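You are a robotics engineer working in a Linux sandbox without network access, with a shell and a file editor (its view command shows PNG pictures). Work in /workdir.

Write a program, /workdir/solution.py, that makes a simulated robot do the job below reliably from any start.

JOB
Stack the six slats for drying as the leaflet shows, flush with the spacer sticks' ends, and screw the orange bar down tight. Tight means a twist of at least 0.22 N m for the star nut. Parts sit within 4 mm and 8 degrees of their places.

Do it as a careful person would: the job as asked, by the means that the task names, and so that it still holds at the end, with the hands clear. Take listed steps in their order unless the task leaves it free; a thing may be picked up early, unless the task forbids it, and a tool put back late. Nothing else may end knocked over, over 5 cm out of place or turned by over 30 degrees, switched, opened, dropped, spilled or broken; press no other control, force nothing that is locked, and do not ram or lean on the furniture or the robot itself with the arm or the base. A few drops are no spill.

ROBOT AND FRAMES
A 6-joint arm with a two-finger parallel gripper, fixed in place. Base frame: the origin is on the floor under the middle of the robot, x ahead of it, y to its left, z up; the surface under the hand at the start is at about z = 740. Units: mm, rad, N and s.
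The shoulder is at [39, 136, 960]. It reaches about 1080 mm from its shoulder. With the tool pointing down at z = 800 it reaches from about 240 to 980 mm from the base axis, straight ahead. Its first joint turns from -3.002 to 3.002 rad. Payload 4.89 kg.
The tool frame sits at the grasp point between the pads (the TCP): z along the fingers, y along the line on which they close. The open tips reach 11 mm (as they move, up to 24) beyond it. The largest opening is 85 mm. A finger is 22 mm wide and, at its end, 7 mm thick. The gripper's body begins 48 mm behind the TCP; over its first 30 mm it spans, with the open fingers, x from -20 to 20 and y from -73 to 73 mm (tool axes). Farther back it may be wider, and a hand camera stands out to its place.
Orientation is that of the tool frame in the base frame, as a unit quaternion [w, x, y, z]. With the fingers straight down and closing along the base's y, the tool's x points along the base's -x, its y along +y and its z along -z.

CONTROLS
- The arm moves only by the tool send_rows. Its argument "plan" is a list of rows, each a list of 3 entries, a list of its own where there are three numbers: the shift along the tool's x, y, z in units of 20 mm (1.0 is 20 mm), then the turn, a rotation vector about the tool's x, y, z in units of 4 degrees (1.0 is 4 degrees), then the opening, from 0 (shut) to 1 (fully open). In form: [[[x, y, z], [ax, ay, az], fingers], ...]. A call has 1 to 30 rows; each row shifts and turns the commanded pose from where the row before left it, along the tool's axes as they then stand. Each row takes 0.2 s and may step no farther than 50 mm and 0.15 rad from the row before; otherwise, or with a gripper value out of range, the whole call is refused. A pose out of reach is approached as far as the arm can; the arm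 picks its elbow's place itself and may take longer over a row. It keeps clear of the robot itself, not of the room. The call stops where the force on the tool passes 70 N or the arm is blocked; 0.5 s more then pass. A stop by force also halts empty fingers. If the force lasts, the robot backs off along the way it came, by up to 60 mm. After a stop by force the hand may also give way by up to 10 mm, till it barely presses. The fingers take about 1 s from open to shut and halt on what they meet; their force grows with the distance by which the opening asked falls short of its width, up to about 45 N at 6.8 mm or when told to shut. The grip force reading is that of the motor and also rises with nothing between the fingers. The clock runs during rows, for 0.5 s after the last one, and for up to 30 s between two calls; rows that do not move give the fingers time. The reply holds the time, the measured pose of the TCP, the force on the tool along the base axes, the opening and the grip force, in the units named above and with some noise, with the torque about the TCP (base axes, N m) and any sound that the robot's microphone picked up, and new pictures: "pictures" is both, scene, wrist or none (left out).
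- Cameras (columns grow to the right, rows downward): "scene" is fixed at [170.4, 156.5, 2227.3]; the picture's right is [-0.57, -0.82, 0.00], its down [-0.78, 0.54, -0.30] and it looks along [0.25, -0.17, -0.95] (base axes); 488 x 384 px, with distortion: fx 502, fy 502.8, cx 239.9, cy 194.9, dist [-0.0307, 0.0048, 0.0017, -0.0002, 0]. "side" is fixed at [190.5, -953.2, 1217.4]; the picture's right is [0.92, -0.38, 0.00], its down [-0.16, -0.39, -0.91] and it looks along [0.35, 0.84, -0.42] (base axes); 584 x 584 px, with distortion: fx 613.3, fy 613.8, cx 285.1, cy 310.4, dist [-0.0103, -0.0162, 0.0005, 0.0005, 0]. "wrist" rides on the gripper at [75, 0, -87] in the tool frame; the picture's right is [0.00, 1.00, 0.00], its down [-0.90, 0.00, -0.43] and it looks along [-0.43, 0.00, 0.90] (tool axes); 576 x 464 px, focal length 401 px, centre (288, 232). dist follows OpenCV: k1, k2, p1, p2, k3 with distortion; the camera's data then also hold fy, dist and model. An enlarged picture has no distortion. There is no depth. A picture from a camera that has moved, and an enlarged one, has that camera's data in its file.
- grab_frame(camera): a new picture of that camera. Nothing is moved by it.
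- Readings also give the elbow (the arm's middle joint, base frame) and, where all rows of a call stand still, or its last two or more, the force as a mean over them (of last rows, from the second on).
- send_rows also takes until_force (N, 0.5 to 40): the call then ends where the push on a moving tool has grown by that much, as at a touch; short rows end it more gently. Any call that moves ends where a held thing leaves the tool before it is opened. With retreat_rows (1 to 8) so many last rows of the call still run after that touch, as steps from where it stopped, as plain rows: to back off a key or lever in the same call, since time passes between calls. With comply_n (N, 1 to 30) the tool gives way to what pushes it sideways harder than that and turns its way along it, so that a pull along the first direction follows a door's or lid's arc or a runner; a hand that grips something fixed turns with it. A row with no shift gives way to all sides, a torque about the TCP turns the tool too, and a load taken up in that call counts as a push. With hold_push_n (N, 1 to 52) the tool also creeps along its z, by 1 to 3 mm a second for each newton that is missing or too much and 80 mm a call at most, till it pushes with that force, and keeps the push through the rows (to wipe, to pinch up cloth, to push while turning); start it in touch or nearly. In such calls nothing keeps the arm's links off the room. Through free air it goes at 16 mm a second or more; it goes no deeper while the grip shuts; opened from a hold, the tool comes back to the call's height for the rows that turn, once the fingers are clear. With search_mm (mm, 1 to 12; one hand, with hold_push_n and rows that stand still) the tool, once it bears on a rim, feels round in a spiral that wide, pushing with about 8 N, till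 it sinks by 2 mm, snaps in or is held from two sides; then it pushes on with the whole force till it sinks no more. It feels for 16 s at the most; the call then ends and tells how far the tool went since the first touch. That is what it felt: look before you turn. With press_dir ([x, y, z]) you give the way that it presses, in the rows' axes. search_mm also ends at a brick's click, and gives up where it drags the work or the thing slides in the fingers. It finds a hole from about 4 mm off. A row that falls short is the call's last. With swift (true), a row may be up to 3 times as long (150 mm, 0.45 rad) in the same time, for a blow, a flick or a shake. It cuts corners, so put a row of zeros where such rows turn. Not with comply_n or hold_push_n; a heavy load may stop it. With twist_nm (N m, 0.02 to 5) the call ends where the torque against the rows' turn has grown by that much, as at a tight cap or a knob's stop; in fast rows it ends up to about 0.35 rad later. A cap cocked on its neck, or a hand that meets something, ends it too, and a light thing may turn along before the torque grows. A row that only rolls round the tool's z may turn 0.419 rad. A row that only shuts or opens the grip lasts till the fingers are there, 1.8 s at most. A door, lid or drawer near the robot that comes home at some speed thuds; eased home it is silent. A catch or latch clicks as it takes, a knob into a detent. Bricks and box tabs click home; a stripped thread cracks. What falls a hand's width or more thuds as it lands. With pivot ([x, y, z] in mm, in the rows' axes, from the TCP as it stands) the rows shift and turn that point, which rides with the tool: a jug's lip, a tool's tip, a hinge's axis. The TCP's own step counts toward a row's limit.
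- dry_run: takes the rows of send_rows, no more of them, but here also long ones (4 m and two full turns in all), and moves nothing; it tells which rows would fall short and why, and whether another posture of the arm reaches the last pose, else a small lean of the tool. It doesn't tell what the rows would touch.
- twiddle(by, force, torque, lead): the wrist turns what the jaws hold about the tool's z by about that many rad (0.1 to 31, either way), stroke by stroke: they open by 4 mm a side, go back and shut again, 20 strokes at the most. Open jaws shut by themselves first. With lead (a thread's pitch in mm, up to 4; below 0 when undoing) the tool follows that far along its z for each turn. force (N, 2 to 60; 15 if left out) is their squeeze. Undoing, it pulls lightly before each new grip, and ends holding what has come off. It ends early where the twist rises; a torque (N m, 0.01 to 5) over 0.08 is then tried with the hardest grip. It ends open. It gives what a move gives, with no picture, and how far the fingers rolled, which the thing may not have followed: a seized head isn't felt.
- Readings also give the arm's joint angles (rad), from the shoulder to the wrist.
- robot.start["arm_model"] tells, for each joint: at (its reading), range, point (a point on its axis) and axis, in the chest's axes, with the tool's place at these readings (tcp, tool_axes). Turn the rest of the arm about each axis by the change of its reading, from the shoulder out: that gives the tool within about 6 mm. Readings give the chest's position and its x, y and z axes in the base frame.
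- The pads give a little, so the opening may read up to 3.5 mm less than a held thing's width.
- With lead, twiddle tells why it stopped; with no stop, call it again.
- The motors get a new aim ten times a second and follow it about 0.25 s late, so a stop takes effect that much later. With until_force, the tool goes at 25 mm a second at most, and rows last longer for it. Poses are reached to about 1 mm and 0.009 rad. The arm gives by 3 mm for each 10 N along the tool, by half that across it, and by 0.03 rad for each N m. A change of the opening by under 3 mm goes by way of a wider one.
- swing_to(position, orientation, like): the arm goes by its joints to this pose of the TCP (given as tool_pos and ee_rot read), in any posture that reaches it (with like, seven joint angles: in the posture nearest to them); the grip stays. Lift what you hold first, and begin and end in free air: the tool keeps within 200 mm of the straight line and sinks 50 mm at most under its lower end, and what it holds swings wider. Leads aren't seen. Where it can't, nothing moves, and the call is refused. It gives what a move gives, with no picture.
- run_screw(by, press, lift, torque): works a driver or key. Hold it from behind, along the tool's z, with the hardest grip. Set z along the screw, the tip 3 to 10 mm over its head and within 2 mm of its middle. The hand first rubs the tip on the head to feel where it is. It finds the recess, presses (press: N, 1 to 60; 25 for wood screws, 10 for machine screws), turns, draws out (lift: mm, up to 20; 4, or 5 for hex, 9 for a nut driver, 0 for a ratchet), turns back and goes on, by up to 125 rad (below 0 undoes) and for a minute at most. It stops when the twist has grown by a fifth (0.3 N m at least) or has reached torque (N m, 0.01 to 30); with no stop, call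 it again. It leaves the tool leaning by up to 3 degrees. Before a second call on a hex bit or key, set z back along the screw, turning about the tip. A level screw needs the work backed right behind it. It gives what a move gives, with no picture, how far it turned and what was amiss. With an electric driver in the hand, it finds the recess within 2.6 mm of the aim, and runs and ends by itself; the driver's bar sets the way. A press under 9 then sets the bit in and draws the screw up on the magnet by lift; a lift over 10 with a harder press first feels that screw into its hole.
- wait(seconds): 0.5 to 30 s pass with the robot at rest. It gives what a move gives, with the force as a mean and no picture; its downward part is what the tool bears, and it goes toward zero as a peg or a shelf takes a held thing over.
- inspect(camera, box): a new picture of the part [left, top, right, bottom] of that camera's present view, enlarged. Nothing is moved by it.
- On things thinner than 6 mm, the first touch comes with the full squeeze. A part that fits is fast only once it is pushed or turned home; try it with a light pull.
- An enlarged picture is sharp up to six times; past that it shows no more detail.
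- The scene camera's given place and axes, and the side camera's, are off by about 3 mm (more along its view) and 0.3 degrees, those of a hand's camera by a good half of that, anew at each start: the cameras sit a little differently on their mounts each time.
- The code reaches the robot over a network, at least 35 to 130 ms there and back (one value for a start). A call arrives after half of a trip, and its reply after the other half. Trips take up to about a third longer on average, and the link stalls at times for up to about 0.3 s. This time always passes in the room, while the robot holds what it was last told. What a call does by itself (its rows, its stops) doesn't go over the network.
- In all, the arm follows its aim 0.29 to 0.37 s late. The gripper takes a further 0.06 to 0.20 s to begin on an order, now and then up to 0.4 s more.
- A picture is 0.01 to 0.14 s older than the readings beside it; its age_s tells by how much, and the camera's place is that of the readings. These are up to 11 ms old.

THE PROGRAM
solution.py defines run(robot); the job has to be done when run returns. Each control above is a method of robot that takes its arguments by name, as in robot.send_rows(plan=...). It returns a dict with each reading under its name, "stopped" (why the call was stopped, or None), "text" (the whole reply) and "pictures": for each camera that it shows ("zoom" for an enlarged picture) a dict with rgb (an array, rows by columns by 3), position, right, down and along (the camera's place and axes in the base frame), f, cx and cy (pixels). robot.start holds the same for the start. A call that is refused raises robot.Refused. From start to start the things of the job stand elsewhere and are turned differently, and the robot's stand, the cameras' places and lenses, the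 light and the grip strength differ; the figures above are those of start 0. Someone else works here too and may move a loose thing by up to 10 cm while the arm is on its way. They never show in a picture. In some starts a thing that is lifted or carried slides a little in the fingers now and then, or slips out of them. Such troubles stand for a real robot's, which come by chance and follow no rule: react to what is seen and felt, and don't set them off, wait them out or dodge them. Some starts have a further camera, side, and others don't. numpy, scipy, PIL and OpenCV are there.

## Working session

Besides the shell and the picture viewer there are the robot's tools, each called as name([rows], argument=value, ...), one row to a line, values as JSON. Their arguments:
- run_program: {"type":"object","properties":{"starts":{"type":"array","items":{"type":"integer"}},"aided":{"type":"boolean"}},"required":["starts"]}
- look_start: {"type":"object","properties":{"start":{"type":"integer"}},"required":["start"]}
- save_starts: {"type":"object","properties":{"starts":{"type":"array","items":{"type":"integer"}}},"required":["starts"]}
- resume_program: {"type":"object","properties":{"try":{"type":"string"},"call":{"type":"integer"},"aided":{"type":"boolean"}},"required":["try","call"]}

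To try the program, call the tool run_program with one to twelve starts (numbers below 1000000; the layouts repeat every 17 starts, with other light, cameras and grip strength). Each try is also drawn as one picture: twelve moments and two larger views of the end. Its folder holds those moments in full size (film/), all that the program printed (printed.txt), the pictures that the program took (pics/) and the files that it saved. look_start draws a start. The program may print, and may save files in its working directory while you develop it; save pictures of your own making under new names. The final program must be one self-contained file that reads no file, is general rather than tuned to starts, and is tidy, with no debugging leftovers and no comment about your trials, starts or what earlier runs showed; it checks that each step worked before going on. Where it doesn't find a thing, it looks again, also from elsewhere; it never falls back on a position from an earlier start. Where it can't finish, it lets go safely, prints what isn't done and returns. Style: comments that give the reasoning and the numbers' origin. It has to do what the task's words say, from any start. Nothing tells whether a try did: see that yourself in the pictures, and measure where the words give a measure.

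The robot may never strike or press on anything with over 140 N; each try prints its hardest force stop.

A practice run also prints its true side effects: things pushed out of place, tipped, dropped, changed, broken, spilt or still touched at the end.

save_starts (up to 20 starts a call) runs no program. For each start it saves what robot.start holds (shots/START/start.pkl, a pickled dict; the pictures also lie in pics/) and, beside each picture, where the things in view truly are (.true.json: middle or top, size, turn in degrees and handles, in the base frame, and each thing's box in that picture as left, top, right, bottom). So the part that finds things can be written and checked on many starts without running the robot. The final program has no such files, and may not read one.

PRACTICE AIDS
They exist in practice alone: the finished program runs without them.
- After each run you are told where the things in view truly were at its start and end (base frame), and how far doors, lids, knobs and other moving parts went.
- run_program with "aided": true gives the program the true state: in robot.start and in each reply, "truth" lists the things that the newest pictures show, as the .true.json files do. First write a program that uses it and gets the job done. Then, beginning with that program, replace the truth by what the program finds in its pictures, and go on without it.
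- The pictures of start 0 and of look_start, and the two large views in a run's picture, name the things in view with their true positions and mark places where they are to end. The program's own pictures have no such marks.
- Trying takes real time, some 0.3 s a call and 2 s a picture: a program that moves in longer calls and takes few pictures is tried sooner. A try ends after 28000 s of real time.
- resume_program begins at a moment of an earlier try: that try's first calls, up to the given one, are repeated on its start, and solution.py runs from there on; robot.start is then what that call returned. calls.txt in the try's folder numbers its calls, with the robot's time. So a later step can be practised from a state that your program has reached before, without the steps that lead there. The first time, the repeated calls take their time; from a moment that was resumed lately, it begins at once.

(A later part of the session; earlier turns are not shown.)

```bash
cd /workdir; ls; ls dev runs | head -100; wc -l src/*.py; cat src/a_geom.py
```

```text
__pycache__
dev
pics
runs
shots
solution.py
src
start0
dev:
a.png
b.png
build.sh
cal.pkl
calls.py
col.py
drop.py
drops.py
e1.py
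e2.py
e3.py
e4.py
e5.py
layouts.pkl
lib.py
load.py
m_scene0.png
m_scene1.png
m_side0.png
m_side1.png
m_wrist0.png
m_wrist1.png
mont.py
sheet.py
src_012
sum.py
t1.py
t1b.py
t2.py
t3.py
t4.py
t5.py
t6.py
t7.py
t8.py
t9.py
tail.py
top.py
tri.py

runs:
002_start2
003_start2
004_start2
005_start2
006_start2
007_start2
008_start2
009_start0
009_start11
009_start14
009_start15
009_start3
009_start4
009_start5
009_start8
010_start4
010_start9
011_start4
011_start9
012_start10
012_start16
012_start2
012_start4
012_start5
012_start8
013_start0
013_start1
013_start12
013_start3
013_start6
013_start7
  259 src/a_geom.py
  513 src/b_vision.py
  181 src/c_arm.py
  834 src/d_job.py
 1787 total
"""Stack six slats on the drying jig with spacer sticks, and clamp them under the press bar.

The leaflet's order is kept: two slats, two sticks, two slats, two sticks, two slats, the bar, the
two star nuts. Every step is look, grasp, look at the part in the hand, set down by touch, look
again. A part that was moved, has slid or has fallen is found anew and the step is repeated.

All planning is done in the bench frame, which is taken from the bolted-down jig: the origin is
midway between its rods, x runs along the rods' line away from its end wall, y away from the
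robot, and z is the robot's own. A pose is a 4 x 4 matrix. Units: mm, rad, N and N m.
"""
import contextlib
import functools
import itertools

import cv2
import numpy as np
from scipy.spatial.transform import Rotation

# Heights, from the task's bench height and the jig's and parts' measured sizes.
BENCH = 740.0
BEARER_TOP = BENCH + 24.0
END_WALL_TOP = BENCH + 90.0
SHANK_TOP = BENCH + 100.0        # where a rod's thread ends on its thicker shank
ROD_TOP = BENCH + 123.0
ROD_X = 85.0                    # the rods stand 170 mm apart, like the bar's holes
COURSE = 29.0                   # a slat of 15 mm and a stick of 14 mm
SLAT_Y = 40.0                   # flush: half a stick (65) less half a slat (25)
CARRY_Z = ROD_TOP + 47.0        # the TCP is up to 32 mm over a held part's foot: 15 mm to spare

# The stretch of bench that is searched for parts; farther right lies the next job's cardboard.
BENCH_X = (-600.0, 680.0)
BENCH_Y = (-275.0, 470.0)


# ---------------------------------------------------------------------------------- geometry

def shift(x=0.0, y=0.0, z=0.0):
    pose = np.eye(4)
    pose[:3, 3] = x, y, z
    return pose


def turn(x=0.0, y=0.0, z=0.0):
    pose = np.eye(4)
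    pose[:3, :3] = Rotation.from_rotvec([x, y, z]).as_matrix()
    return pose


def flat(x, y, z, yaw=0.0):
    return shift(x, y, z) @ turn(z=yaw)


def twist(six):
    """The pose that shifts by the first three numbers and turns by the last three."""
    return shift(*six[:3]) @ turn(*six[3:])


def inverse(pose):
    result = np.eye(4)
    result[:3, :3] = pose[:3, :3].T
    result[:3, 3] = -pose[:3, :3].T @ pose[:3, 3]
    return result


def apply(pose, points):
    return np.asarray(points, float) @ pose[:3, :3].T + pose[:3, 3]


def rotvec(pose):
    return Rotation.from_matrix(pose[:3, :3]).as_rotvec()


def heading(pose):
    return np.arctan2(pose[1, 0], pose[0, 0])


def lean(tool):
    """The angle between the fingers and straight down."""
    return np.arccos(np.clip(-tool[2, 2], -1, 1))


def wrap(angle, period=2 * np.pi):
    return (angle + period / 2) % period - period / 2


def at_height(pose, z):
    return shift(z=z - pose[2, 3]) @ pose


def apart(a, b):
    """The level distance between two poses."""
    return np.linalg.norm(a[:2, 3] - b[:2, 3])


def ramp(values, zero, one):
    return np.clip((values - zero) / (one - zero), 0.0, 1.0)


# Fingers down, with the hand camera behind them and looking along the frame's +x.
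DOWN = turn(y=np.pi)


class Box:
    """A solid block, used both as an obstacle and as something that hides the view."""

    def __init__(self, xs, ys, zs, pose=np.eye(4)):
        limits = np.sort(np.array([xs, ys, zs], float))
        self.half = (limits[:, 1] - limits[:, 0]) / 2
        self.pose = pose @ shift(*limits.mean(axis=1))
        extent = np.abs(self.pose[:3, :3]) @ self.half
        self.low, self.high = self.pose[:3, 3] - extent, self.pose[:3, 3] + extent

    def at(self, pose):
        return Box(*np.outer(self.half, [-1, 1]), pose @ self.pose)

    def distance(self, points):
        over = np.abs(apply(inverse(self.pose), points)) - self.half
        return np.linalg.norm(np.maximum(over, 0), axis=-1) + np.minimum(over.max(axis=-1), 0)

    def entry(self, eye, rays):
        """At what multiple of its length each ray from the eye enters the block, if at all."""
        start, rays = apply(inverse(self.pose), eye), rays @ self.pose[:3, :3] + 1e-9
        a, b = (-self.half - start) / rays, (self.half - start) / rays
        enter, leave = np.minimum(a, b).max(axis=-1), np.maximum(a, b).min(axis=-1)
        return np.where((enter < leave) & (leave > 0), enter, np.inf)

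    def hides(self, eye, points):
        """Whether the lines of sight enter the block before their last 2 mm."""
        return self.entry(eye, points - eye) < 1 - 2 / np.linalg.norm(points - eye, axis=-1)

    def surface(self, spacing):
        axes = [np.linspace(-h, h, int(np.ceil(2 * h / spacing)) + 1) for h in self.half]
        grid = np.stack(np.meshgrid(*axes), axis=-1).reshape(-1, 3)
        return apply(self.pose, grid[(np.abs(grid) > self.half - 1e-6).any(axis=1)])


def clearance(points, obstacles):
    """The least distance from points to obstacles, as far as it is under 40 mm."""
    low, high = points.min(axis=0) - 40, points.max(axis=0) + 40
    return min([40.0] + [box.distance(points).min() for box in obstacles
                         if (box.low < high).all() and (box.high > low).all()])


def rectangle(x0, x1, y0, y1):
    return np.array([[x0, y0], [x1, y0], [x1, y1], [x0, y1]], float)


def circle(x, y, radius, count=20):
    angle = np.arange(count) * 2 * np.pi / count
    return np.column_stack([x + radius * np.cos(angle), y + radius * np.sin(angle)])


def rim(outline, z, facing, spacing=4.0):
    """Samples of a prism's upper (facing 1) or lower (-1) rim; the outline runs anticlockwise.

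    A sample holds the point, the edge's direction and the normals of its two faces.
    """
    samples = []
    for a, b in zip(outline, np.roll(outline, -1, axis=0)):
        length = np.linalg.norm(b - a)
        dx, dy = (b - a) / length
        count = max(1, int(length / spacing))
        for k in (np.arange(count) + 0.5) / count:
            samples.append([[*(a + k * (b - a)), z], [dx, dy, 0], [0, 0, facing], [dy, -dx, 0]])
    return np.array(samples, float)


def corners(outline, z0, z1):
    """Samples of a prism's upright edges, where its outline turns outward by a right angle."""
    samples = []
    for a, b, c in zip(np.roll(outline, 1, axis=0), outline, np.roll(outline, -1, axis=0)):
        (ux, uy), (vx, vy) = (way / np.linalg.norm(way) for way in (b - a, c - b))
        if ux * vy - uy * vx > 0.9:
            samples += [[[*b, z], [0, 0, 1], [uy, -ux, 0], [vy, -vx, 0]]
                        for z in np.arange(z0 + 2.5, z1 - 1, 3.0)]
    return np.array(samples, float).reshape(-1, 4, 3)


def prism(outline, z0, z1):
    return np.concatenate([rim(outline, z1, 1, 3.0), rim(outline, z0, -1, 3.0),
                           corners(outline, z0, z1)])


class Kind:
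    """A kind of loose part. Its frame is in the middle of its foot, with x along its length.

    Its body has the outline from the height neck upward; one without a neck is alike both ways up.
    """

    def __init__(self, name, outline, height, grip, blocks, holes=(), bore=0.0, neck=0.0, ways=2):
        self.name, self.outline, self.height, self.grip = name, outline, height, grip
        self.period = 2 * np.pi / ways
        self.ways = [turn(z=k * self.period) for k in range(ways)]
        flipped = [] if neck else [way @ shift(z=height) @ turn(x=np.pi) for way in self.ways]
        self.symmetries = self.ways + flipped
        self.radius = np.linalg.norm(outline, axis=1).max()
        self.boxes = [Box(xs, ys, (0, height)) for xs, ys in blocks]
        self.points = np.concatenate([box.surface(12.0) for box in self.boxes])
        self.edges = prism(outline, neck, height)
        self.holes = np.concatenate([np.zeros((0, 4, 3))] + [
            rim(circle(x, 0, bore / 2)[::-1], height, 1) for x in holes])


def star_outline():
    """Six lobes, 38 mm over the tips and 33 mm over two pairs of them."""
    angle = np.arange(72) * np.pi / 36
    radius = 16.2 + 3.25 * (0.5 + 0.5 * np.cos(6 * angle)) ** 1.3
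    return np.column_stack([radius * np.cos(angle), radius * np.sin(angle)])


BAR_HALF = np.array([[72, -65], [98, -65], [98, 65], [72, 65], [72, 14], [-72, 14]], float)
# The wooden parts' edges are eased, so their outlines show 0.2 mm inside their faces.
SLAT = Kind("slat", rectangle(-119.8, 119.8, -24.8, 24.8), 15.0, 50.0, [((-120, 120), (-25, 25))])
STICK = Kind("spacer stick", rectangle(-65, 65, -10.8, 10.8), 14.0, 22.0, [((-65, 65), (-11, 11))],
             holes=[0], bore=9.5)
BAR = Kind("press bar", np.concatenate([BAR_HALF, -BAR_HALF]), 12.0, 28.0,
           [((-72, 72), (-14, 14)), ((72, 98), (-65, 65)), ((-98, -72), (-65, 65))],
           holes=[-ROD_X, ROD_X], bore=9.5)
NUT = Kind("star nut", star_outline(), 22.0, 33.0, [((-17.5, 17.5), (-16.5, 16.5))],
           holes=[0], bore=8.3, neck=10.0, ways=6)
KINDS = (SLAT, BAR, STICK, NUT)
# The nut stands on a brass collar, 22 mm across. The knob hides it from steeper than 30 degrees.
COLLAR = rim(circle(0, 0, 11.0), 0.0, -1)
COLLAR[:, 3] = 0.87 * COLLAR[:, 3] + 0.5 * COLLAR[:, 2]

BENCH_TOP = Box((-900, 900), (-900, 900), (0, BENCH))
PLATE = Box((-135, 135), (-78, 78), (BENCH, BENCH + 5))
END_WALL = Box((-127, -123), (-65.5, 65.5), (BENCH, END_WALL_TOP))
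BEARERS = [Box((x - 11, x + 11), (-65, 65), (BENCH, BEARER_TOP)) for x in (-ROD_X, ROD_X)]
RODS = [Box((x - 4, x + 4), (-4, 4), (BENCH, ROD_TOP)) for x in (-ROD_X, ROD_X)]
JIG_SOLIDS = [END_WALL] + BEARERS + RODS
PLATE_EDGES = rim(rectangle(-135, 135, -78, 78), BENCH + 5, 1)
JIG_EDGES = np.concatenate(
    [PLATE_EDGES, rim(rectangle(-127, -123, -65.5, 65.5), END_WALL_TOP, 1)]
    + [rim(rectangle(x - 11, x + 11, -65, 65), BEARER_TOP, 1) for x in (-ROD_X, ROD_X)])


def tip_reach(width):
    """How far the fingertips stand beyond the TCP; they swing forward as they close."""
    return np.interp(width, [0, 22, 33, 40, 50, 62, 85], [24.2, 24.3, 23.6, 22.7, 21.2, 18.5, 11.1])


def finger_boxes(width):
    """Pad, its back, knuckle and links of both fingers, in the tool frame."""
    h, tip = width / 2, tip_reach(width)
    outer = np.interp(width, [30, 60, 85], [65, 68, 73.5])
    boxes = []
    for s in (-1, 1):
        boxes += [Box((-11, 11), (s * h, s * (h + 7)), (tip - 38, tip)),
                  Box((-8, 8), (s * (h + 7), s * (h + 13)), (tip - 40, tip - 5)),
                  Box((-19.5, 19.5), (s * (h - 1), s * (h + 15)), (-50, tip - 38)),
                  Box((-14, 14), (s * (h + 15), s * (h + 31)), (-50, tip - 40)),
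                  Box((-20, 20), (0, s * outer), (-92, -48))]
    return boxes


# The gripper's round body, the block on its back, and the camera with its bracket.
HAND_BODY = [Box((-38, 38), (-38, 38), (-200, -78)), Box((-56, -38), (-15, 15), (-130, -78)),
             Box((38, 102), (-15, 15), (-130, -80))]
```

```bash
cd /workdir; cat src/b_vision.py
```

```text
# ------------------------------------------------------------------------------------ vision

class View:
    """A picture, with its camera's pose in the frame that is worked in."""

    def __init__(self, picture, frame=np.eye(4), mount=np.eye(4), grey=0.0, fingers=()):
        self.picture, self.fingers = picture, list(fingers)
        camera = shift(*picture["position"])
        axes = np.column_stack([picture[name] for name in ("right", "down", "along")])
        camera[:3, :3] = Rotation.from_matrix(axes).as_matrix()
        self.camera = inverse(frame) @ camera @ mount
        self.rgb = cv2.GaussianBlur(picture["rgb"].astype(np.float32), (0, 0), 0.6)
        # Logarithms of colour ratios do not change with shade; the 6 tames the grain in the dark.
        log = np.log(cv2.GaussianBlur(self.rgb, (0, 0), 0.7) + 6)
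        self.light = log.mean(axis=2)
        self.warm = log[..., 0] - log[..., 2] - np.float32(grey)
        self.blue = log[..., 2] - log[..., 1]
        self.maps = {}

    def project(self, points, camera=None):
        p = self.picture
        local = apply(inverse(self.camera if camera is None else camera), points)
        depth = np.maximum(local[..., 2], 1.0)
        x, y = local[..., 0] / depth, local[..., 1] / depth
        if p.get("dist") is not None:
            k1, k2, p1, p2, k3 = p["dist"]
            r = np.minimum(x * x + y * y, 2.0)
            s = 1 + k1 * r + k2 * r ** 2 + k3 * r ** 3
            x, y = (x * s + 2 * p1 * x * y + p2 * (r + 2 * x * x),
                    y * s + 2 * p2 * x * y + p1 * (r + 2 * y * y))
        return np.stack([x * p["f"] + p["cx"], y * p.get("fy", p["f"]) + p["cy"]], axis=-1) - 0.5

    def sees(self, points, solids=()):
        pixel = self.project(points)
        seen = ((pixel > 2) & (pixel < np.array(self.light.shape[::-1]) - 3)).all(axis=-1)
        for box in [*self.fingers, *solids]:
            seen[seen] = ~box.hides(self.camera[:3, 3], points[seen])
        return seen

    def colour_map(self, kind):
        """How much each pixel looks like that kind of part (None: the jig), from 0 to 1.

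        Against the grey bench, log(red / blue) is 0.25 to 0.47 on the slats, about 0.62 on the
        sticks, 1.25 on the bar and 0 on the black nuts; log(blue / green) is 0.4 on the jig.
        """
        if kind not in self.maps:
            if kind is None:
                likeness = ramp(self.blue - min(np.median(self.blue), 0.1), 0.12, 0.3)
            elif kind is SLAT:
                likeness = ramp(self.warm, 0.1, 0.26) * ramp(self.warm, 0.62, 0.52)
            elif kind is STICK:
                likeness = ramp(self.warm, 0.25, 0.55) * ramp(self.warm, 1.0, 0.85)
                likeness *= ramp(self.darkness(), 0.1, 0.35)
            elif kind is BAR:
                likeness = ramp(self.warm, 0.65, 0.95)
            else:
                likeness = ramp(np.abs(self.warm), 0.35, 0.2) * ramp(self.darkness(), 0.2, 0.6)
            self.maps[kind] = likeness.astype(np.float32)
        return self.maps[kind]

    def darkness(self):
        """How much darker a pixel is than the bench and slats around it, some 30 mm across."""
        sigma = 30 * self.picture["f"] / max(self.camera[2, 3] - BENCH, 150) / 4
        weight = ((self.warm > -0.25) & (self.warm < 0.5)).astype(np.float32) + 1e-4
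        total, count = (cv2.GaussianBlur(cv2.resize(image, None, fx=0.25, fy=0.25,
                                                    interpolation=cv2.INTER_AREA), (0, 0), sigma)
                        for image in (np.exp(self.light) * weight, weight))
        return cv2.resize(np.log(total / count), self.light.shape[::-1]) - self.light


def sample(image, pixel):
    """The image's values at an array of pixels with two leading axes."""
    return cv2.remap(image, pixel.astype(np.float32), None, cv2.INTER_LINEAR,
                     borderMode=cv2.BORDER_REPLICATE)


def find_edges(view, edges, pose, reach, colour=None, solids=()):
    """Looks across a model's visible edges, up to reach pixels to each side, for the picture's.

    With a colour map only the silhouette is sought, where that colour ends: this is coarse, but
    shadows cannot mislead it. Without, any step in colour counts. Returns the model's samples,
    their normals in the picture and the pixels found, and which of these are clear steps.
    """
    points = apply(pose, edges[:, 0])
    along, level, side = (edges[:, k] @ pose[:3, :3].T for k in (1, 2, 3))
    sight = view.camera[:3, 3] - points
    front = [(normal * sight).sum(axis=1) > 0 for normal in (level, side)]
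    use = front[0] ^ front[1] if colour is not None else front[0] | front[1]
    use[use] = view.sees(points[use], solids)
    if not use.any():
        return edges[use], np.zeros((0, 2)), np.zeros((0, 2)), np.zeros(0, bool)
    pixel = view.project(points[use])
    tangent = view.project(points[use] + along[use] / 2) - pixel
    tangent /= np.linalg.norm(tangent, axis=1, keepdims=True) + 1e-9
    normal = tangent[:, ::-1] * [1, -1]
    outward = view.project(points[use] + (level[use] + side[use]) / 2) - pixel
    normal *= np.sign((normal * outward).sum(axis=1, keepdims=True))
    steps = np.arange(-reach - 1, reach + 1.1, 0.5)
    lines = pixel[:, None] + steps[:, None] * normal[:, None]
    image = view.rgb if colour is None else colour
    profile = sum(sample(image, lines + k * tangent[:, None]) for k in (-1, 0, 1)) / 3
    slope = profile[:, :-2] - profile[:, 2:]
    if colour is None:
        strength = np.linalg.norm(slope, axis=2) / (profile.mean(axis=(1, 2))[:, None] + 15)
    else:
        strength = slope
    middle = strength[:, 1:-1]
    peaks = middle * ((middle >= strength[:, :-2]) & (middle >= strength[:, 2:]))
    best = (peaks * np.exp(-0.5 * (steps[2:-2] / reach) ** 2)).argmax(axis=1)
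    rows = np.arange(len(best))
    before, peak, after = (strength[rows, best + k] for k in range(3))
    between = np.clip((after - before) / (2 * (2 * peak - before - after) + 1e-9), -1, 1)
    found = pixel + (steps[2:-2][best] + between / 2)[:, None] * normal
    return edges[use], normal, found, peaks[rows, best] > (0.04 if colour is None else 0.08)


def solve(misses, start, sigma, scale):
    """Robust least squares. The numbers are held near 0 by their sigma; a miss of more than
    scale pixels counts for little."""
    values, sigma = np.array(start, float), np.asarray(sigma, float)
    base = misses(values)
    slopes = np.column_stack([(misses(values + step) - base) / 1e-4
                              for step in np.eye(len(values)) * 1e-4])
    change = np.zeros(len(values))
    for _ in range(6):
        weight = 1 / (1 + ((base + slopes @ change) / scale) ** 2) ** 2
        weighted = slopes.T * weight
        change = -np.linalg.solve(weighted @ slopes + np.diag(sigma ** -2),
                                  weighted @ base + values / sigma ** 2)
    return values + change


# How far a part may be from its expected pose: along its x, y and z, and about them.
LYING = (20, 20, 0.02, 1e-4, 1e-4, 0.3)
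FALLEN = (3, 3, 3, 0.1, 0.05, 0.05)
THREADED = (0.05, 0.05, 0.02, 1e-4, 1e-4, 0.3)
GRIPPED = (5, 0.5, 0.1, 0.002, 0.002, 0.01)
SLID = (5, 0.5, 3, 0.01, 0.1, 0.01)         # flat pads leave it free only in their own plane


class Part:
    """A part as it was last seen, with the share of its edges that the pictures bore out."""

    def __init__(self, kind, pose, support=1.0):
        self.kind, self.pose, self.support = kind, pose, support

    def boxes(self):
        return [box.at(self.pose) for box in self.kind.boxes]

    def points(self):
        return apply(self.pose, self.kind.points)

    def middle(self):
        return apply(self.pose, [0, 0, self.kind.height / 2])

    def laid_at(self, z):
        return Part(self.kind, flat(*self.middle()[:2], z, heading(self.pose)), self.support)

    def strays(self, other):
        """The farthest that a point of the part is from the same point of the other."""
        return np.linalg.norm(self.points() - other.points(), axis=1).max()

    def lies_at(self, z):
        """Whether it lies level and upright at this height, as closely as pictures tell."""
        return self.strays(self.laid_at(z)) < 3.5

    def freedom(self):
        return LYING if self.pose[2, 2] > 0.999 else FALLEN


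def fit_part(views, kind, pose, sigma=LYING, coarse=(8, 5, 3), fine=(2, 1.5), solids=()):
    """Moves a part's model onto its edges in the views: first its silhouette, then all edges."""
    values = np.zeros(6)
    every_edge = np.concatenate([kind.edges, kind.holes])
    for stage, reach in enumerate([*coarse, *fine]):
        rough = stage < len(coarse)
        found = [find_edges(view, kind.edges if rough else every_edge, pose @ twist(values), reach,
                            view.colour_map(kind) if rough else None, solids) for view in views]

        def misses(trial):
            return np.concatenate([
                ((view.project(apply(pose @ twist(trial), edges[:, 0])) - pixel) * normal).sum(1)[clear]
                for view, (edges, normal, pixel, clear) in zip(views, found)])

        values = solve(misses, values, sigma, reach * 0.6)
    # The long sides fit wherever the part has slid along them, so ends and holes count apart.
    edges, clear = (np.concatenate([item[k] for item in found]) for k in (0, 3))
    good = clear.copy()
    good[clear] = np.abs(misses(values)) < 0.7 * fine[-1]
    crosswise = np.abs(edges[:, 1, 0]) < 0.8
    shares = [good[group].mean() for group in (crosswise, ~crosswise) if group.sum() >= 5]
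    return Part(kind, pose @ twist(values), min(shares, default=0.0))


def best_of(parts):
    return max(parts, key=lambda part: part.support)


def top_view(views, maps, xs, ys, z, solids=()):
    """The views' maps laid on a level grid: 1 where they show the colour, -1 where they do not,
    and 0 where nothing is seen. Steep lines of sight count most, as they show no side faces."""
    grid = np.stack([*np.meshgrid(xs, ys), np.full((len(ys), len(xs)), z)], axis=-1)
    total, weights = np.zeros((2, len(ys), len(xs)))
    for view, image in zip(views, maps):
        sight = view.camera[:3, 3] - grid
        weight = view.sees(grid, solids) * (sight[..., 2] / np.linalg.norm(sight, axis=-1)) ** 6
        total += weight * (2 * sample(image, view.project(grid)) - 1)
        weights += weight
    return (total / (weights + 1e-6)).astype(np.float32)


def match_outline(evidence, outline, cell, period, count, least):
    """Places where the outline is filled with the colour and a 6 mm band round it is not.
    Yields (column, row, yaw, score), best first; a perfect match scores 1."""
    radius = np.linalg.norm(outline, axis=1).max()
    half = int((radius + 10) / cell)
    best, best_yaw = np.full(evidence.shape, -1.0), np.zeros(evidence.shape)

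    def filled(shape, yaw, centre):
        corners = apply(turn(z=yaw), np.pad(outline, ((0, 0), (0, 1))))[:, :2] / cell + centre
        return cv2.fillPoly(np.zeros(shape, np.uint8), [np.int32(corners * 16)], 1, shift=4)

    for yaw in np.linspace(0, period, int(period * radius / 7) + 3, endpoint=False):
        inside = filled((2 * half + 1,) * 2, yaw, half)
        gap = cv2.distanceTransform(1 - inside, cv2.DIST_L2, 3) * cell
        band = (gap > 2) & (gap < 8.1)
        kernel = 0.6 * inside / inside.sum() - 0.4 * band / band.sum()
        score = cv2.filter2D(evidence, -1, np.float32(kernel), borderType=cv2.BORDER_CONSTANT)
        best_yaw[score > best] = yaw
        best = np.maximum(best, score)
    for _ in range(count):
        row, column = np.unravel_index(best.argmax(), best.shape)
        if best[row, column] < least:
            return
        yield column, row, best_yaw[row, column], best[row, column]
        taken = filled(best.shape, best_yaw[row, column], [column, row])
        best[cv2.distanceTransform(1 - taken, cv2.DIST_L2, 3) * cell < 10] = -1


def find_lying(views, kind, count, solids):
    """Up to count parts of one kind that lie flat on the bench, apart from the known solids."""
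    cell = 3.0 if kind in (SLAT, BAR) else 2.0
    xs, ys = np.arange(*BENCH_X, cell), np.arange(*BENCH_Y, cell)
    evidence = top_view(views, [view.colour_map(kind) for view in views], xs, ys,
                        BENCH + kind.height - 4, solids)
    rated = []
    for column, row, yaw, score in match_outline(evidence, kind.outline, cell, kind.period,
                                                 count + 2, 0.35):
        part = fit_part(views, kind, flat(xs[column], ys[row], BENCH, yaw), solids=solids)
        rated.append((score * part.support, part))
    parts = []
    # True parts rate over 0.4, and shadows and the leaflet's drawings under 0.3. A part that lies
    # on its side or on another one has under 0.6 of its edges where a flat one would.
    for rating, part in sorted(rated, key=lambda item: -item[0]):
        taken = solids + [box for other in parts for box in other.boxes()]
        if rating > 0.33 and part.support > 0.6 and clearance(part.points(), taken) > -4:
            parts.append(part)
    return parts[:count]


class Surplus:
    """What a view shows of one kind of part beyond the things that are known to be there.

    Its maps hold that kind's colour (1), other colours (-1), and the picture's edges as the
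    cosine and sine of their doubled direction. What known things account for is left at 0.
    """

    def __init__(self, view, kind, parts, solids):
        self.view, self.kind = view, kind
        p, (rows, columns) = view.picture, view.light.shape
        u, v = np.meshgrid(np.arange(1, columns, 2) - p["cx"], np.arange(1, rows, 2) - p["cy"])
        rays = np.stack([u, v, np.full(u.shape, p["f"])], axis=-1) / p["f"] @ view.camera[:3, :3].T

        def depth(boxes):
            return np.min([np.full(u.shape, 1e4)]
                          + [box.entry(view.camera[:3, 3], rays) for box in boxes], axis=0)

        def full(image):
            return cv2.resize(np.float32(image), (columns, rows), interpolation=cv2.INTER_NEAREST)

        depths = {each: depth(box for part in parts if part.kind is each for box in part.boxes())
                  for each in KINDS}
        nearest = np.min([depth([BENCH_TOP, *solids, *view.fingers]), *depths.values()], axis=0)
        nearest = nearest.clip(1.0)
        self.depth = full(nearest)
        # Over a flat face the inverse depth is linear, so its Laplacian marks the known edges.
        creases = full(np.abs(cv2.Laplacian(1 / nearest, cv2.CV_64F)) * nearest > 2e-3)
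        fresh = 1 - cv2.dilate(creases, np.ones((2, 2)))
        # The second colour is for the nut's brass, which is as warm as the bar's paint.
        colours = [np.minimum(2 * view.colour_map(each) - 1,
                              1 - cv2.dilate(full(depths[each] <= nearest), np.ones((5, 5))))
                   for each in (kind, BAR)]
        log = np.log(view.rgb + 10)
        dx, dy = (cv2.Sobel(log, cv2.CV_32F, *order) / 8 for order in ((1, 0), (0, 1)))
        cosine, sine = (dy * dy - dx * dx).sum(axis=2), (-2 * dx * dy).sum(axis=2)
        power = np.hypot(cosine, sine) + 1e-9
        # Wood grain and soft shadows stay under a slope of about 0.04.
        weight = fresh * ramp(np.sqrt(power), 0.04, 0.12) / power
        self.sharp = np.dstack([*colours, cosine * weight, sine * weight]).astype(np.float32)
        self.blur(1.0)

    def blur(self, sigma):
        self.maps = cv2.GaussianBlur(self.sharp, (0, 0), sigma) * [1, 1, sigma ** 0.5, sigma ** 0.5]

    def score(self, poses, edges, colour=0):
        """For many poses at once, how well the edges and their faces' colour are borne out."""
        p, local = self.view.picture, np.float32(inverse(self.view.camera) @ poses)
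        point, along, *normals = (np.float32(edges[:, k]) @ local[:, :3, :3].transpose(0, 2, 1)
                                  for k in range(4))
        point += local[:, None, :3, 3]

        def read(points):
            depth = np.maximum(points[..., 2], 1)
            u, v = (np.int32(points[..., k] / depth * p["f"] + centre)
                    for k, centre in enumerate((p["cx"], p["cy"])))
            row, column = v.clip(0, self.depth.shape[0] - 1), u.clip(0, self.depth.shape[1] - 1)
            seen = (row == v) & (column == u) & (depth < self.depth[row, column] + 3)
            return self.maps[row, column] * seen[..., None]

        sight = point / -np.linalg.norm(point, axis=2, keepdims=True)
        facing = [np.einsum("ijk,ijk->ij", normal, sight).clip(0) for normal in normals]
        faces = sum(read(point - 4 * normals[1 - k])[..., colour] * facing[k] for k in (0, 1))
        x, y = (along[..., k] - along[..., 2] * point[..., k] / point[..., 2] for k in (0, 1))
        maps = read(point)
        lines = (maps[..., 2] * (x * x - y * y) + maps[..., 3] * 2 * x * y) / (x * x + y * y + 0.05)
        return (faces + lines * (facing[0] + facing[1] > 0)).sum(axis=1)


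def likely_spots(surpluses, near, count):
    """The places with the most of a kind's colour that no known part accounts for. A dropped
    part seldom bounces over 150 mm, so places near to where it was lost count more."""
    xs, ys = np.arange(*BENCH_X, 4.0), np.arange(*BENCH_Y, 4.0)
    views, kind = [surplus.view for surplus in surpluses], surpluses[0].kind
    colours = 2 if kind is NUT else 1
    maps = [(surplus.sharp[..., :colours].max(axis=2).clip(0) + 1) / 2 for surplus in surpluses]
    amount = np.max([cv2.GaussianBlur(top_view(views, maps, xs, ys, BENCH + z) ** 2, (0, 0),
                                      kind.radius / 10) for z in (10, 35, 60, 85, 110)], axis=0)

    def distance(point):
        return np.hypot(xs - point[0], (ys - point[1])[:, None])

    if near is not None:
        amount *= 0.2 + np.exp(-0.5 * (distance(near) / 130) ** 2)
    for _ in range(count):
        row, column = np.unravel_index(amount.argmax(), amount.shape)
        yield np.array([xs[column], ys[row]])
        amount[distance([xs[column], ys[row]]) < 40 + kind.radius] = 0


def find_fallen(surpluses, spot, solids):
    """A part that lies near the spot in any attitude, on whatever it has landed.

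    Many guesses climb toward a better score by random steps, first on blurred maps and then,
    the best of them only, on sharper ones. The winners are fitted to the pictures' edges.
    """
    kind, random = surpluses[0].kind, np.random.default_rng(0)
    surpluses = [s for s in surpluses if s.view.sees(np.array([[*spot[:2], BENCH + 20]]))[0]]
    if not surpluses:
        return Part(kind, flat(*spot[:2], BENCH), 0.0)
    edges = kind.edges[random.permutation(len(kind.edges))[:90]]
    middle = shift(z=kind.height / 2)
    levers = np.array([1, 1, 1, 20, 0.7 * kind.radius, 0.7 * kind.radius])

    def about_middle(shifts, rotations):
        poses = np.tile(np.eye(4), (len(shifts), 1, 1))
        poses[:, :3, :3], poses[:, :3, 3] = rotations.as_matrix(), shifts
        return poses @ inverse(middle)

    def rate(poses):
        total = sum(surplus.score(poses, edges) for surplus in surpluses)
        if kind is NUT:
            total += sum(surplus.score(poses, COLLAR, 1) for surplus in surpluses)
        lowest = (poses[:, 2, :3] @ edges[:, 0].T).min(axis=1) + poses[:, 2, 3]
        return total / len(surpluses) - 2 * np.maximum(BENCH - lowest, 0)

    count = 8000
    rolls = random.choice([0, 0, np.pi / 2, np.pi], count) + random.normal(0, 0.2, count)
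    angles = np.column_stack([random.uniform(0, 2 * np.pi, count), random.normal(0, 0.15, count),
                              rolls])
    places = np.column_stack([spot[:2] + random.normal(0, 15 + 0.3 * kind.radius, (count, 2)),
                              BENCH + 7 + 125 * random.random(count) ** 2])
    poses = about_middle(places, Rotation.from_euler("ZYX", angles))
    for sigma, keep, rounds in ((7.0, 500, 25), (3.5, 150, 50), (1.5, 40, 90)):
        for surplus in surpluses:
            surplus.blur(sigma)
        rating = rate(poses)
        best = np.argsort(-rating)[:keep]
        poses, rating = poses[best], rating[best]
        for _ in range(rounds):
            steps = (random.normal(0, sigma, (keep, 6)) * random.uniform(0.3, 2.5, (keep, 1))
                     * (random.random((keep, 6)) < 0.5) / levers)
            trial = poses @ middle @ about_middle(steps[:, :3], Rotation.from_rotvec(steps[:, 3:]))
            new = rate(trial)
            poses[new > rating], rating = trial[new > rating], np.maximum(new, rating)
    parts = [fit_part([s.view for s in surpluses], kind, pose, FALLEN, (), (4, 3, 2, 2), solids)
             for pose in poses[np.argsort(-rating)[:5]]]
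    rating = rate(np.array([part.pose for part in parts]))
    part = parts[rating.argmax()]
    # A true part scores 45 to 95 on its 90 samples, a shadow or a known part's edge under 20.
    part.support *= np.clip(rating.max() / 45, 0, 1)
    # Of the attitudes that look alike, the one with z up is taken, and then the one with y up.
    part.pose = max((part.pose @ same for same in kind.symmetries),
                    key=lambda pose: pose[2, 2] + pose[2, 1])
    return part


def spot_jig(view, robot):
    """The jig's rough frame from its blue plate, with y pointing away from the robot's place,
    and how fully the plate is seen (0 to 1)."""
    xs, ys = np.arange(-300, 1200, 4.0), np.arange(-1200, 1200, 4.0)
    evidence = top_view([view], [view.colour_map(None)], xs, ys, BENCH + 8)
    column, row, yaw, score = next(match_outline(evidence, rectangle(-135, 135, -78, 78), 4.0,
                                                 np.pi, 1, -1.0))
    frame = flat(xs[column], ys[row], 0, yaw)
    return frame if apply(inverse(frame), robot)[1] < 0 else frame @ turn(z=np.pi), score


def rod_edges(view):
    """The outlines of the rods' bright threaded ends, which depend on where the camera is."""
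    samples = []
    for x in (-ROD_X, ROD_X):
        toward = (view.camera[:3, 3] - [x, 0, 0]) * [1, 1, 0]
        distance = np.linalg.norm(toward)
        if distance > 30:
            toward /= distance
            for side, z in itertools.product((-1, 1), np.arange(ROD_TOP - 21, ROD_TOP - 2)):
                out = side * np.cross([0, 0, 1], toward)
                samples.append([[x, 0, z] + 4 * out, [0, 0, 1], toward, out - toward])
    return np.array(samples).reshape(-1, 4, 3)


def fit_jig(views, frame, mount_sigma=(1e-3,) * 3 + (1e-6,) * 3):
    """The jig's frame and the error in the hand camera's mounting, fitted together.

    Seen from several sides and heights the two come apart, since only the mounting's error
    turns with the hand. Returns the frame, the mounting's correction and the edges' support.
    """
    values = np.zeros(9)
    given = [view.camera for view in views]

    def cameras(trial):
        to_jig = inverse(frame @ flat(trial[0], trial[1], 0, trial[2]))
        return [to_jig @ camera @ twist(trial[3:]) for camera in given]

    for reach in (10, 6, 4, 3, 2, 1.5, 1.5):
        found = []
        for view, camera in zip(views, cameras(values)):
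            view.camera = camera
            # The plate's outline against the bench is the safe guide while the fit is far off.
            rough = reach > 4
            edges = PLATE_EDGES if rough else np.concatenate([JIG_EDGES, rod_edges(view)])
            found.append(find_edges(view, edges, np.eye(4), reach,
                                    view.colour_map(None) if rough else None, JIG_SOLIDS))

        def misses(trial):
            return np.concatenate([
                ((view.project(edges[:, 0], camera) - pixel) * normal).sum(1)[clear]
                for view, camera, (edges, normal, pixel, clear) in zip(views, cameras(trial), found)])

        values = solve(misses, values, [50, 50, 0.3, *mount_sigma], reach * 0.6)
    for view, camera in zip(views, given):
        view.camera = camera
    support = (np.abs(misses(values)) < 1).sum() / max(1, sum(len(f[3]) for f in found))
    return frame @ flat(values[0], values[1], 0, values[2]), twist(values[3:]), support


def bench_grey(view):
    """The camera's colour cast, read off the neutral bench round the jig."""
    xs, ys = np.meshgrid(np.arange(-300, 300, 5.0), np.arange(-200, 150, 5.0))
    grid = np.stack([xs, ys, np.full(xs.shape, BENCH)], axis=-1)
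    warm = sample(view.warm, view.project(grid))[view.sees(grid)]
    return float(np.median(warm[np.abs(warm) < 0.2]))


def find_leaflet(views):
    """The blocks that the leaflet takes up, and how clearly it stands out (0 to 1).

    It is a white card of 420 x 322 mm that leans back by 35 degrees on a foot 193 mm deep. Its
    lower edge gives its distance and turn, and then its sides give its place along that edge.
    """
    slope = turn(x=np.radians(55))

    def best(poses, border, inward):
        inner, outer = (np.array([apply(pose @ slope, border + k * inward) for pose in poses])
                        for k in (4, -4))
        total, count = 0.0, 1.0
        for view in views:
            seen = view.sees(inner, JIG_SOLIDS)
            step = sample(view.light, view.project(inner)) - sample(view.light, view.project(outer))
            total += (np.clip(step / 0.3, -1, 1) * seen).sum(axis=1)
            count += seen.sum(axis=1)
        index = total.argmax()
        return poses[index], total[index] / count[index]

    pose, clear = best([flat(0, y, BENCH, yaw) for y in np.arange(90, 330, 3.0)
                        for yaw in np.radians(np.arange(-20, 20.1, 1.0))],
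                       np.array([[x, 0, 0] for x in range(-200, 201, 10)]), np.array([0, 1, 0]))
    sides = np.array([[x, s, 0] for x in (-210, 210) for s in range(10, 320, 10)])
    pose, _ = best([pose @ shift(x) for x in np.arange(-200, 200, 2.0)], sides,
                   -np.sign(sides) * [1, 0, 0])
    return [Box((-216, 216), (-4, 326), (-40, 7), pose @ slope),
            Box((-216, 216), (-7, 195), (0, 6), pose)], clear


def find_wall(views):
    """The x of the room's wall, which ends the bench on the left: the wall's paint is bluer than
    the bench by about 0.06. If it is not seen, it is taken to be past the limits of the search."""
    xs, ys = np.arange(BENCH_X[0], -250, 2.0), np.arange(-200, 200, 5.0)
    warm = top_view(views, [(np.clip(view.warm, -0.12, 0) + 1) / 2 for view in views], xs, ys, BENCH)
    step = np.convolve(np.median(warm, axis=0), np.repeat([1, -1], 15) / 15, "valid")
    return xs[step.argmax() + 15] if step.max() > 0.025 else BENCH_X[0]
```

```bash
cd /workdir; cat src/c_arm.py
```

```text
# --------------------------------------------------------------------------------------- arm

# The arm's build, as robot.start["arm_model"] gives it.
SHOULDER = np.array([60.0, 0.0, 960.0])     # on the first joint's axis
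SIDE_STEP = 134.0               # the hand works this far to the left of that axis
WRIST_LINK = 100.0
HAND_LENGTH = 242.0             # from the wrist's centre to the TCP
LONGEST_SPAN = 805.0            # upper arm and forearm are 817 mm; the elbow stays a little bent
SHORTEST_SPAN = 230.0           # nearer, the hand would come close to the upper arm
LAST_JOINT_RANGE = 2.95         # its stops are at 3.05
WRIST_RADIUS = 60.0


class Setback(Exception):
    """A step did not work out, and may be tried again after a new look."""


def posture(tool):
    """For a tool pose in the base frame: the first and the last joint's angles, the span from
    shoulder to forearm's end, and the places of the three wrist joints."""
    wrist = tool[:3, 3] - HAND_LENGTH * tool[:3, 2]
    dx, dy, _ = wrist - SHOULDER
    first = np.arctan2(dy, dx) - np.arcsin(min(1.0, SIDE_STEP / np.hypot(dx, dy)))
    left = np.array([-np.sin(first), np.cos(first), 0.0])
    link = np.cross(tool[:3, 2], left)
    link /= np.linalg.norm(link)
    last = np.arctan2(tool[:3, 0] @ np.cross(link, tool[:3, 2]), -tool[:3, 0] @ link)
    inner = wrist - WRIST_LINK * link
    forearm = inner - SIDE_STEP * left
    return first, last, np.linalg.norm(forearm - SHOULDER), np.array([wrist, inner, forearm])


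@functools.lru_cache(maxsize=None)
def hand_points(width):
    return np.concatenate([box.surface(6.0) for box in finger_boxes(width)]
                          + [box.surface(12.0) for box in HAND_BODY])


def between(a, b, share, spin=0.0):
    """The pose that share of the way from a to b, turning by about spin round the vertical."""
    rest = rotvec(inverse(turn(z=spin) @ a) @ b)
    pose = turn(z=share * spin) @ a @ turn(*(share * rest))
    pose[:3, 3] = a[:3, 3] + share * (b[:3, 3] - a[:3, 3])
    return pose


class Hand:
    """Moves the tool to poses in the bench frame, and takes pictures with its camera.

    Rows are steps from the robot's last aim, which it does not report; so the aim is kept here.
    The trim is what must be added to a pose, in the place being worked at, to really get there.
    """

    def __init__(self, robot):
        self.robot = robot
        self.frame, self.mount, self.grey = np.eye(4), np.eye(4), 0.0
        self.opening = 85.0
        self.read(robot.start)
        self.aim, self.trim = self.pose, np.zeros(3)

    def pose_in(self, reply):
        w, x, y, z = reply["ee_rot"]
        pose = shift(*reply["tool_pos"])
        pose[:3, :3] = Rotation.from_quat([x, y, z, w]).as_matrix()
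        return inverse(self.frame) @ pose

    def read(self, reply):
        self.reply, self.pose, self.width = reply, self.pose_in(reply), reply["width"]
        self.force = self.frame[:3, :3].T @ (reply.get("mean force") or reply["wrist_force"])

    def use_frame(self, frame):
        self.aim = inverse(frame) @ self.frame @ self.aim
        self.frame = frame
        self.read(self.reply)

    def view(self, reply):
        fingers = [box.at(self.pose_in(reply)) for box in finger_boxes(reply["width"])]
        return View(reply["pictures"]["wrist"], self.frame, self.mount, self.grey, fingers)

    def reaches(self, pose, spare=0.0):
        _, last, span, _ = posture(self.frame @ pose)
        return (SHORTEST_SPAN + spare < span <= LONGEST_SPAN - spare
                and abs(last) < LAST_JOINT_RANGE)

    def within_reach(self, pose):
        """The pose, drawn in toward the robot if it is too far."""
        inward = (apply(inverse(self.frame), SHOULDER) - pose[:3, 3]) * [1, 1, 0]
        while posture(self.frame @ pose)[2] > LONGEST_SPAN:
            pose = shift(*(3 * inward / np.linalg.norm(inward))) @ pose
        return pose

    def room(self, pose, width, obstacles):
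        """The clearance of the hand and the wrist."""
        joints = apply(inverse(self.frame), posture(self.frame @ pose)[3])
        return min([clearance(apply(pose, hand_points(round(width))), obstacles)]
                   + [box.distance(joints).min() - WRIST_RADIUS for box in obstacles
                      if box.high[2] > CARRY_Z])

    def line(self, start, goal, step):
        """Poses at most step mm and 0.13 rad apart. The turn goes the way round that keeps the
        last joint between its stops, which is not always the shorter one."""
        (first0, last0, *_), (first1, last1, *_) = (posture(self.frame @ p) for p in (start, goal))
        spin = (first1 - first0) - (last1 - last0)
        rest = np.linalg.norm(rotvec(inverse(turn(z=spin) @ start) @ goal))
        count = int(max(np.linalg.norm(goal[:3, 3] - start[:3, 3]) / step,
                        (abs(spin) + rest) / 0.13)) + 1
        return [between(start, goal, (k + 1) / count, spin) for k in range(count)]

    def follow(self, poses, still=0, picture=False, **options):
        """Runs through the poses and rests for some rows. Returns whether it felt a touch."""
        rows, previous = [], self.aim
        for pose in [*poses, *[poses[-1] if poses else self.aim] * still]:
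            step = inverse(previous) @ pose
            rows.append(([(step[:3, 3] / 20).round(6).tolist(),
                          (rotvec(step) / np.radians(4)).round(6).tolist(),
                          float(self.opening / 85)], pose))
            previous = pose
        while rows:
            call, rows = rows[:30], rows[30:]
            shown = {"pictures": "wrist"} if picture and not rows else {}
            self.read(self.robot.send_rows(plan=[row for row, _ in call], **options, **shown))
            start, self.aim, stopped = self.aim, call[-1][1], self.reply["stopped"]
            way = self.aim[:3, 3] - start[:3, 3]
            if stopped and "as was asked" in stopped:
                # After a touch the aim stays on the rows' line, level with the tool.
                share = (self.pose[:3, 3] + self.trim - start[:3, 3]) @ way / (way @ way + 1e-9)
                self.aim = shift(*(share * way)) @ start
                return True
            error = inverse(self.aim) @ self.pose
            if (stopped or np.linalg.norm(error[:3, 3]) > 10 + 0.02 * np.linalg.norm(way)
                    or np.linalg.norm(rotvec(error)) > 0.06):
                self.rest()
                raise Setback((stopped or "the arm fell short of its aim").split(";")[0])
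        return False

    def rest(self, **options):
        """Lets the arm come to rest, and takes its pose there for the robot's aim."""
        row = [[0, 0, 0], [0, 0, 0], float(self.opening / 85)]
        self.read(self.robot.send_rows(plan=[row] * 3, **options))
        self.aim, self.trim = self.pose, np.zeros(3)

    def shed_drift(self):
        """Each touch leaves the robot's aim a little off the one kept here. In free air, what
        exceeds the arm's own error (1 mm, 0.009 rad) is put down to that."""
        error = inverse(self.aim) @ self.pose
        six, own = np.r_[error[:3, 3], rotvec(error)], np.repeat([1.0, 0.007], 3)
        self.aim = self.aim @ twist(six - np.clip(six, -own, own))

    def move(self, goal, step=40.0, **options):
        return self.follow(self.line(self.aim, shift(*self.trim) @ goal, step), **options)

    def feel(self, goal, step=1.0, force=3.0, **options):
        """Moves until a touch. The arm stops 0.3 s late and is as stiff as 3.3 N a mm, so rows of
        1 mm add about 5 N to the force asked for."""
        return self.move(goal, step, until_force=force, **options)

    def settle(self, goal, within=0.4, point=(0, 0, 0)):
        """Brings a point of the tool to its place more closely than one move does. The joints
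        overshoot when they reverse, so only half of the error is taken out at a time."""
        for _ in range(4):
            self.move(goal, 10.0)
            error = apply(goal, point) - apply(self.pose, point)
            if np.linalg.norm(error[:2]) < within and abs(error[2]) < 2 * within:
                break
            self.trim = np.clip(self.trim + 0.55 * error, -5, 5)

    def grip(self, opening):
        self.opening = min(opening, 85.0)
        self.follow([], still=3)

    def look(self):
        """A picture at rest; the first row lets the arm, which lags, catch up."""
        self.follow([], still=1, picture=True)
        return self.view(self.reply)

    def twiddle(self, **options):
        self.read(self.robot.twiddle(**options))
        self.aim, self.trim, self.opening = self.pose, np.zeros(3), self.width
        return self.reply["text"]
```

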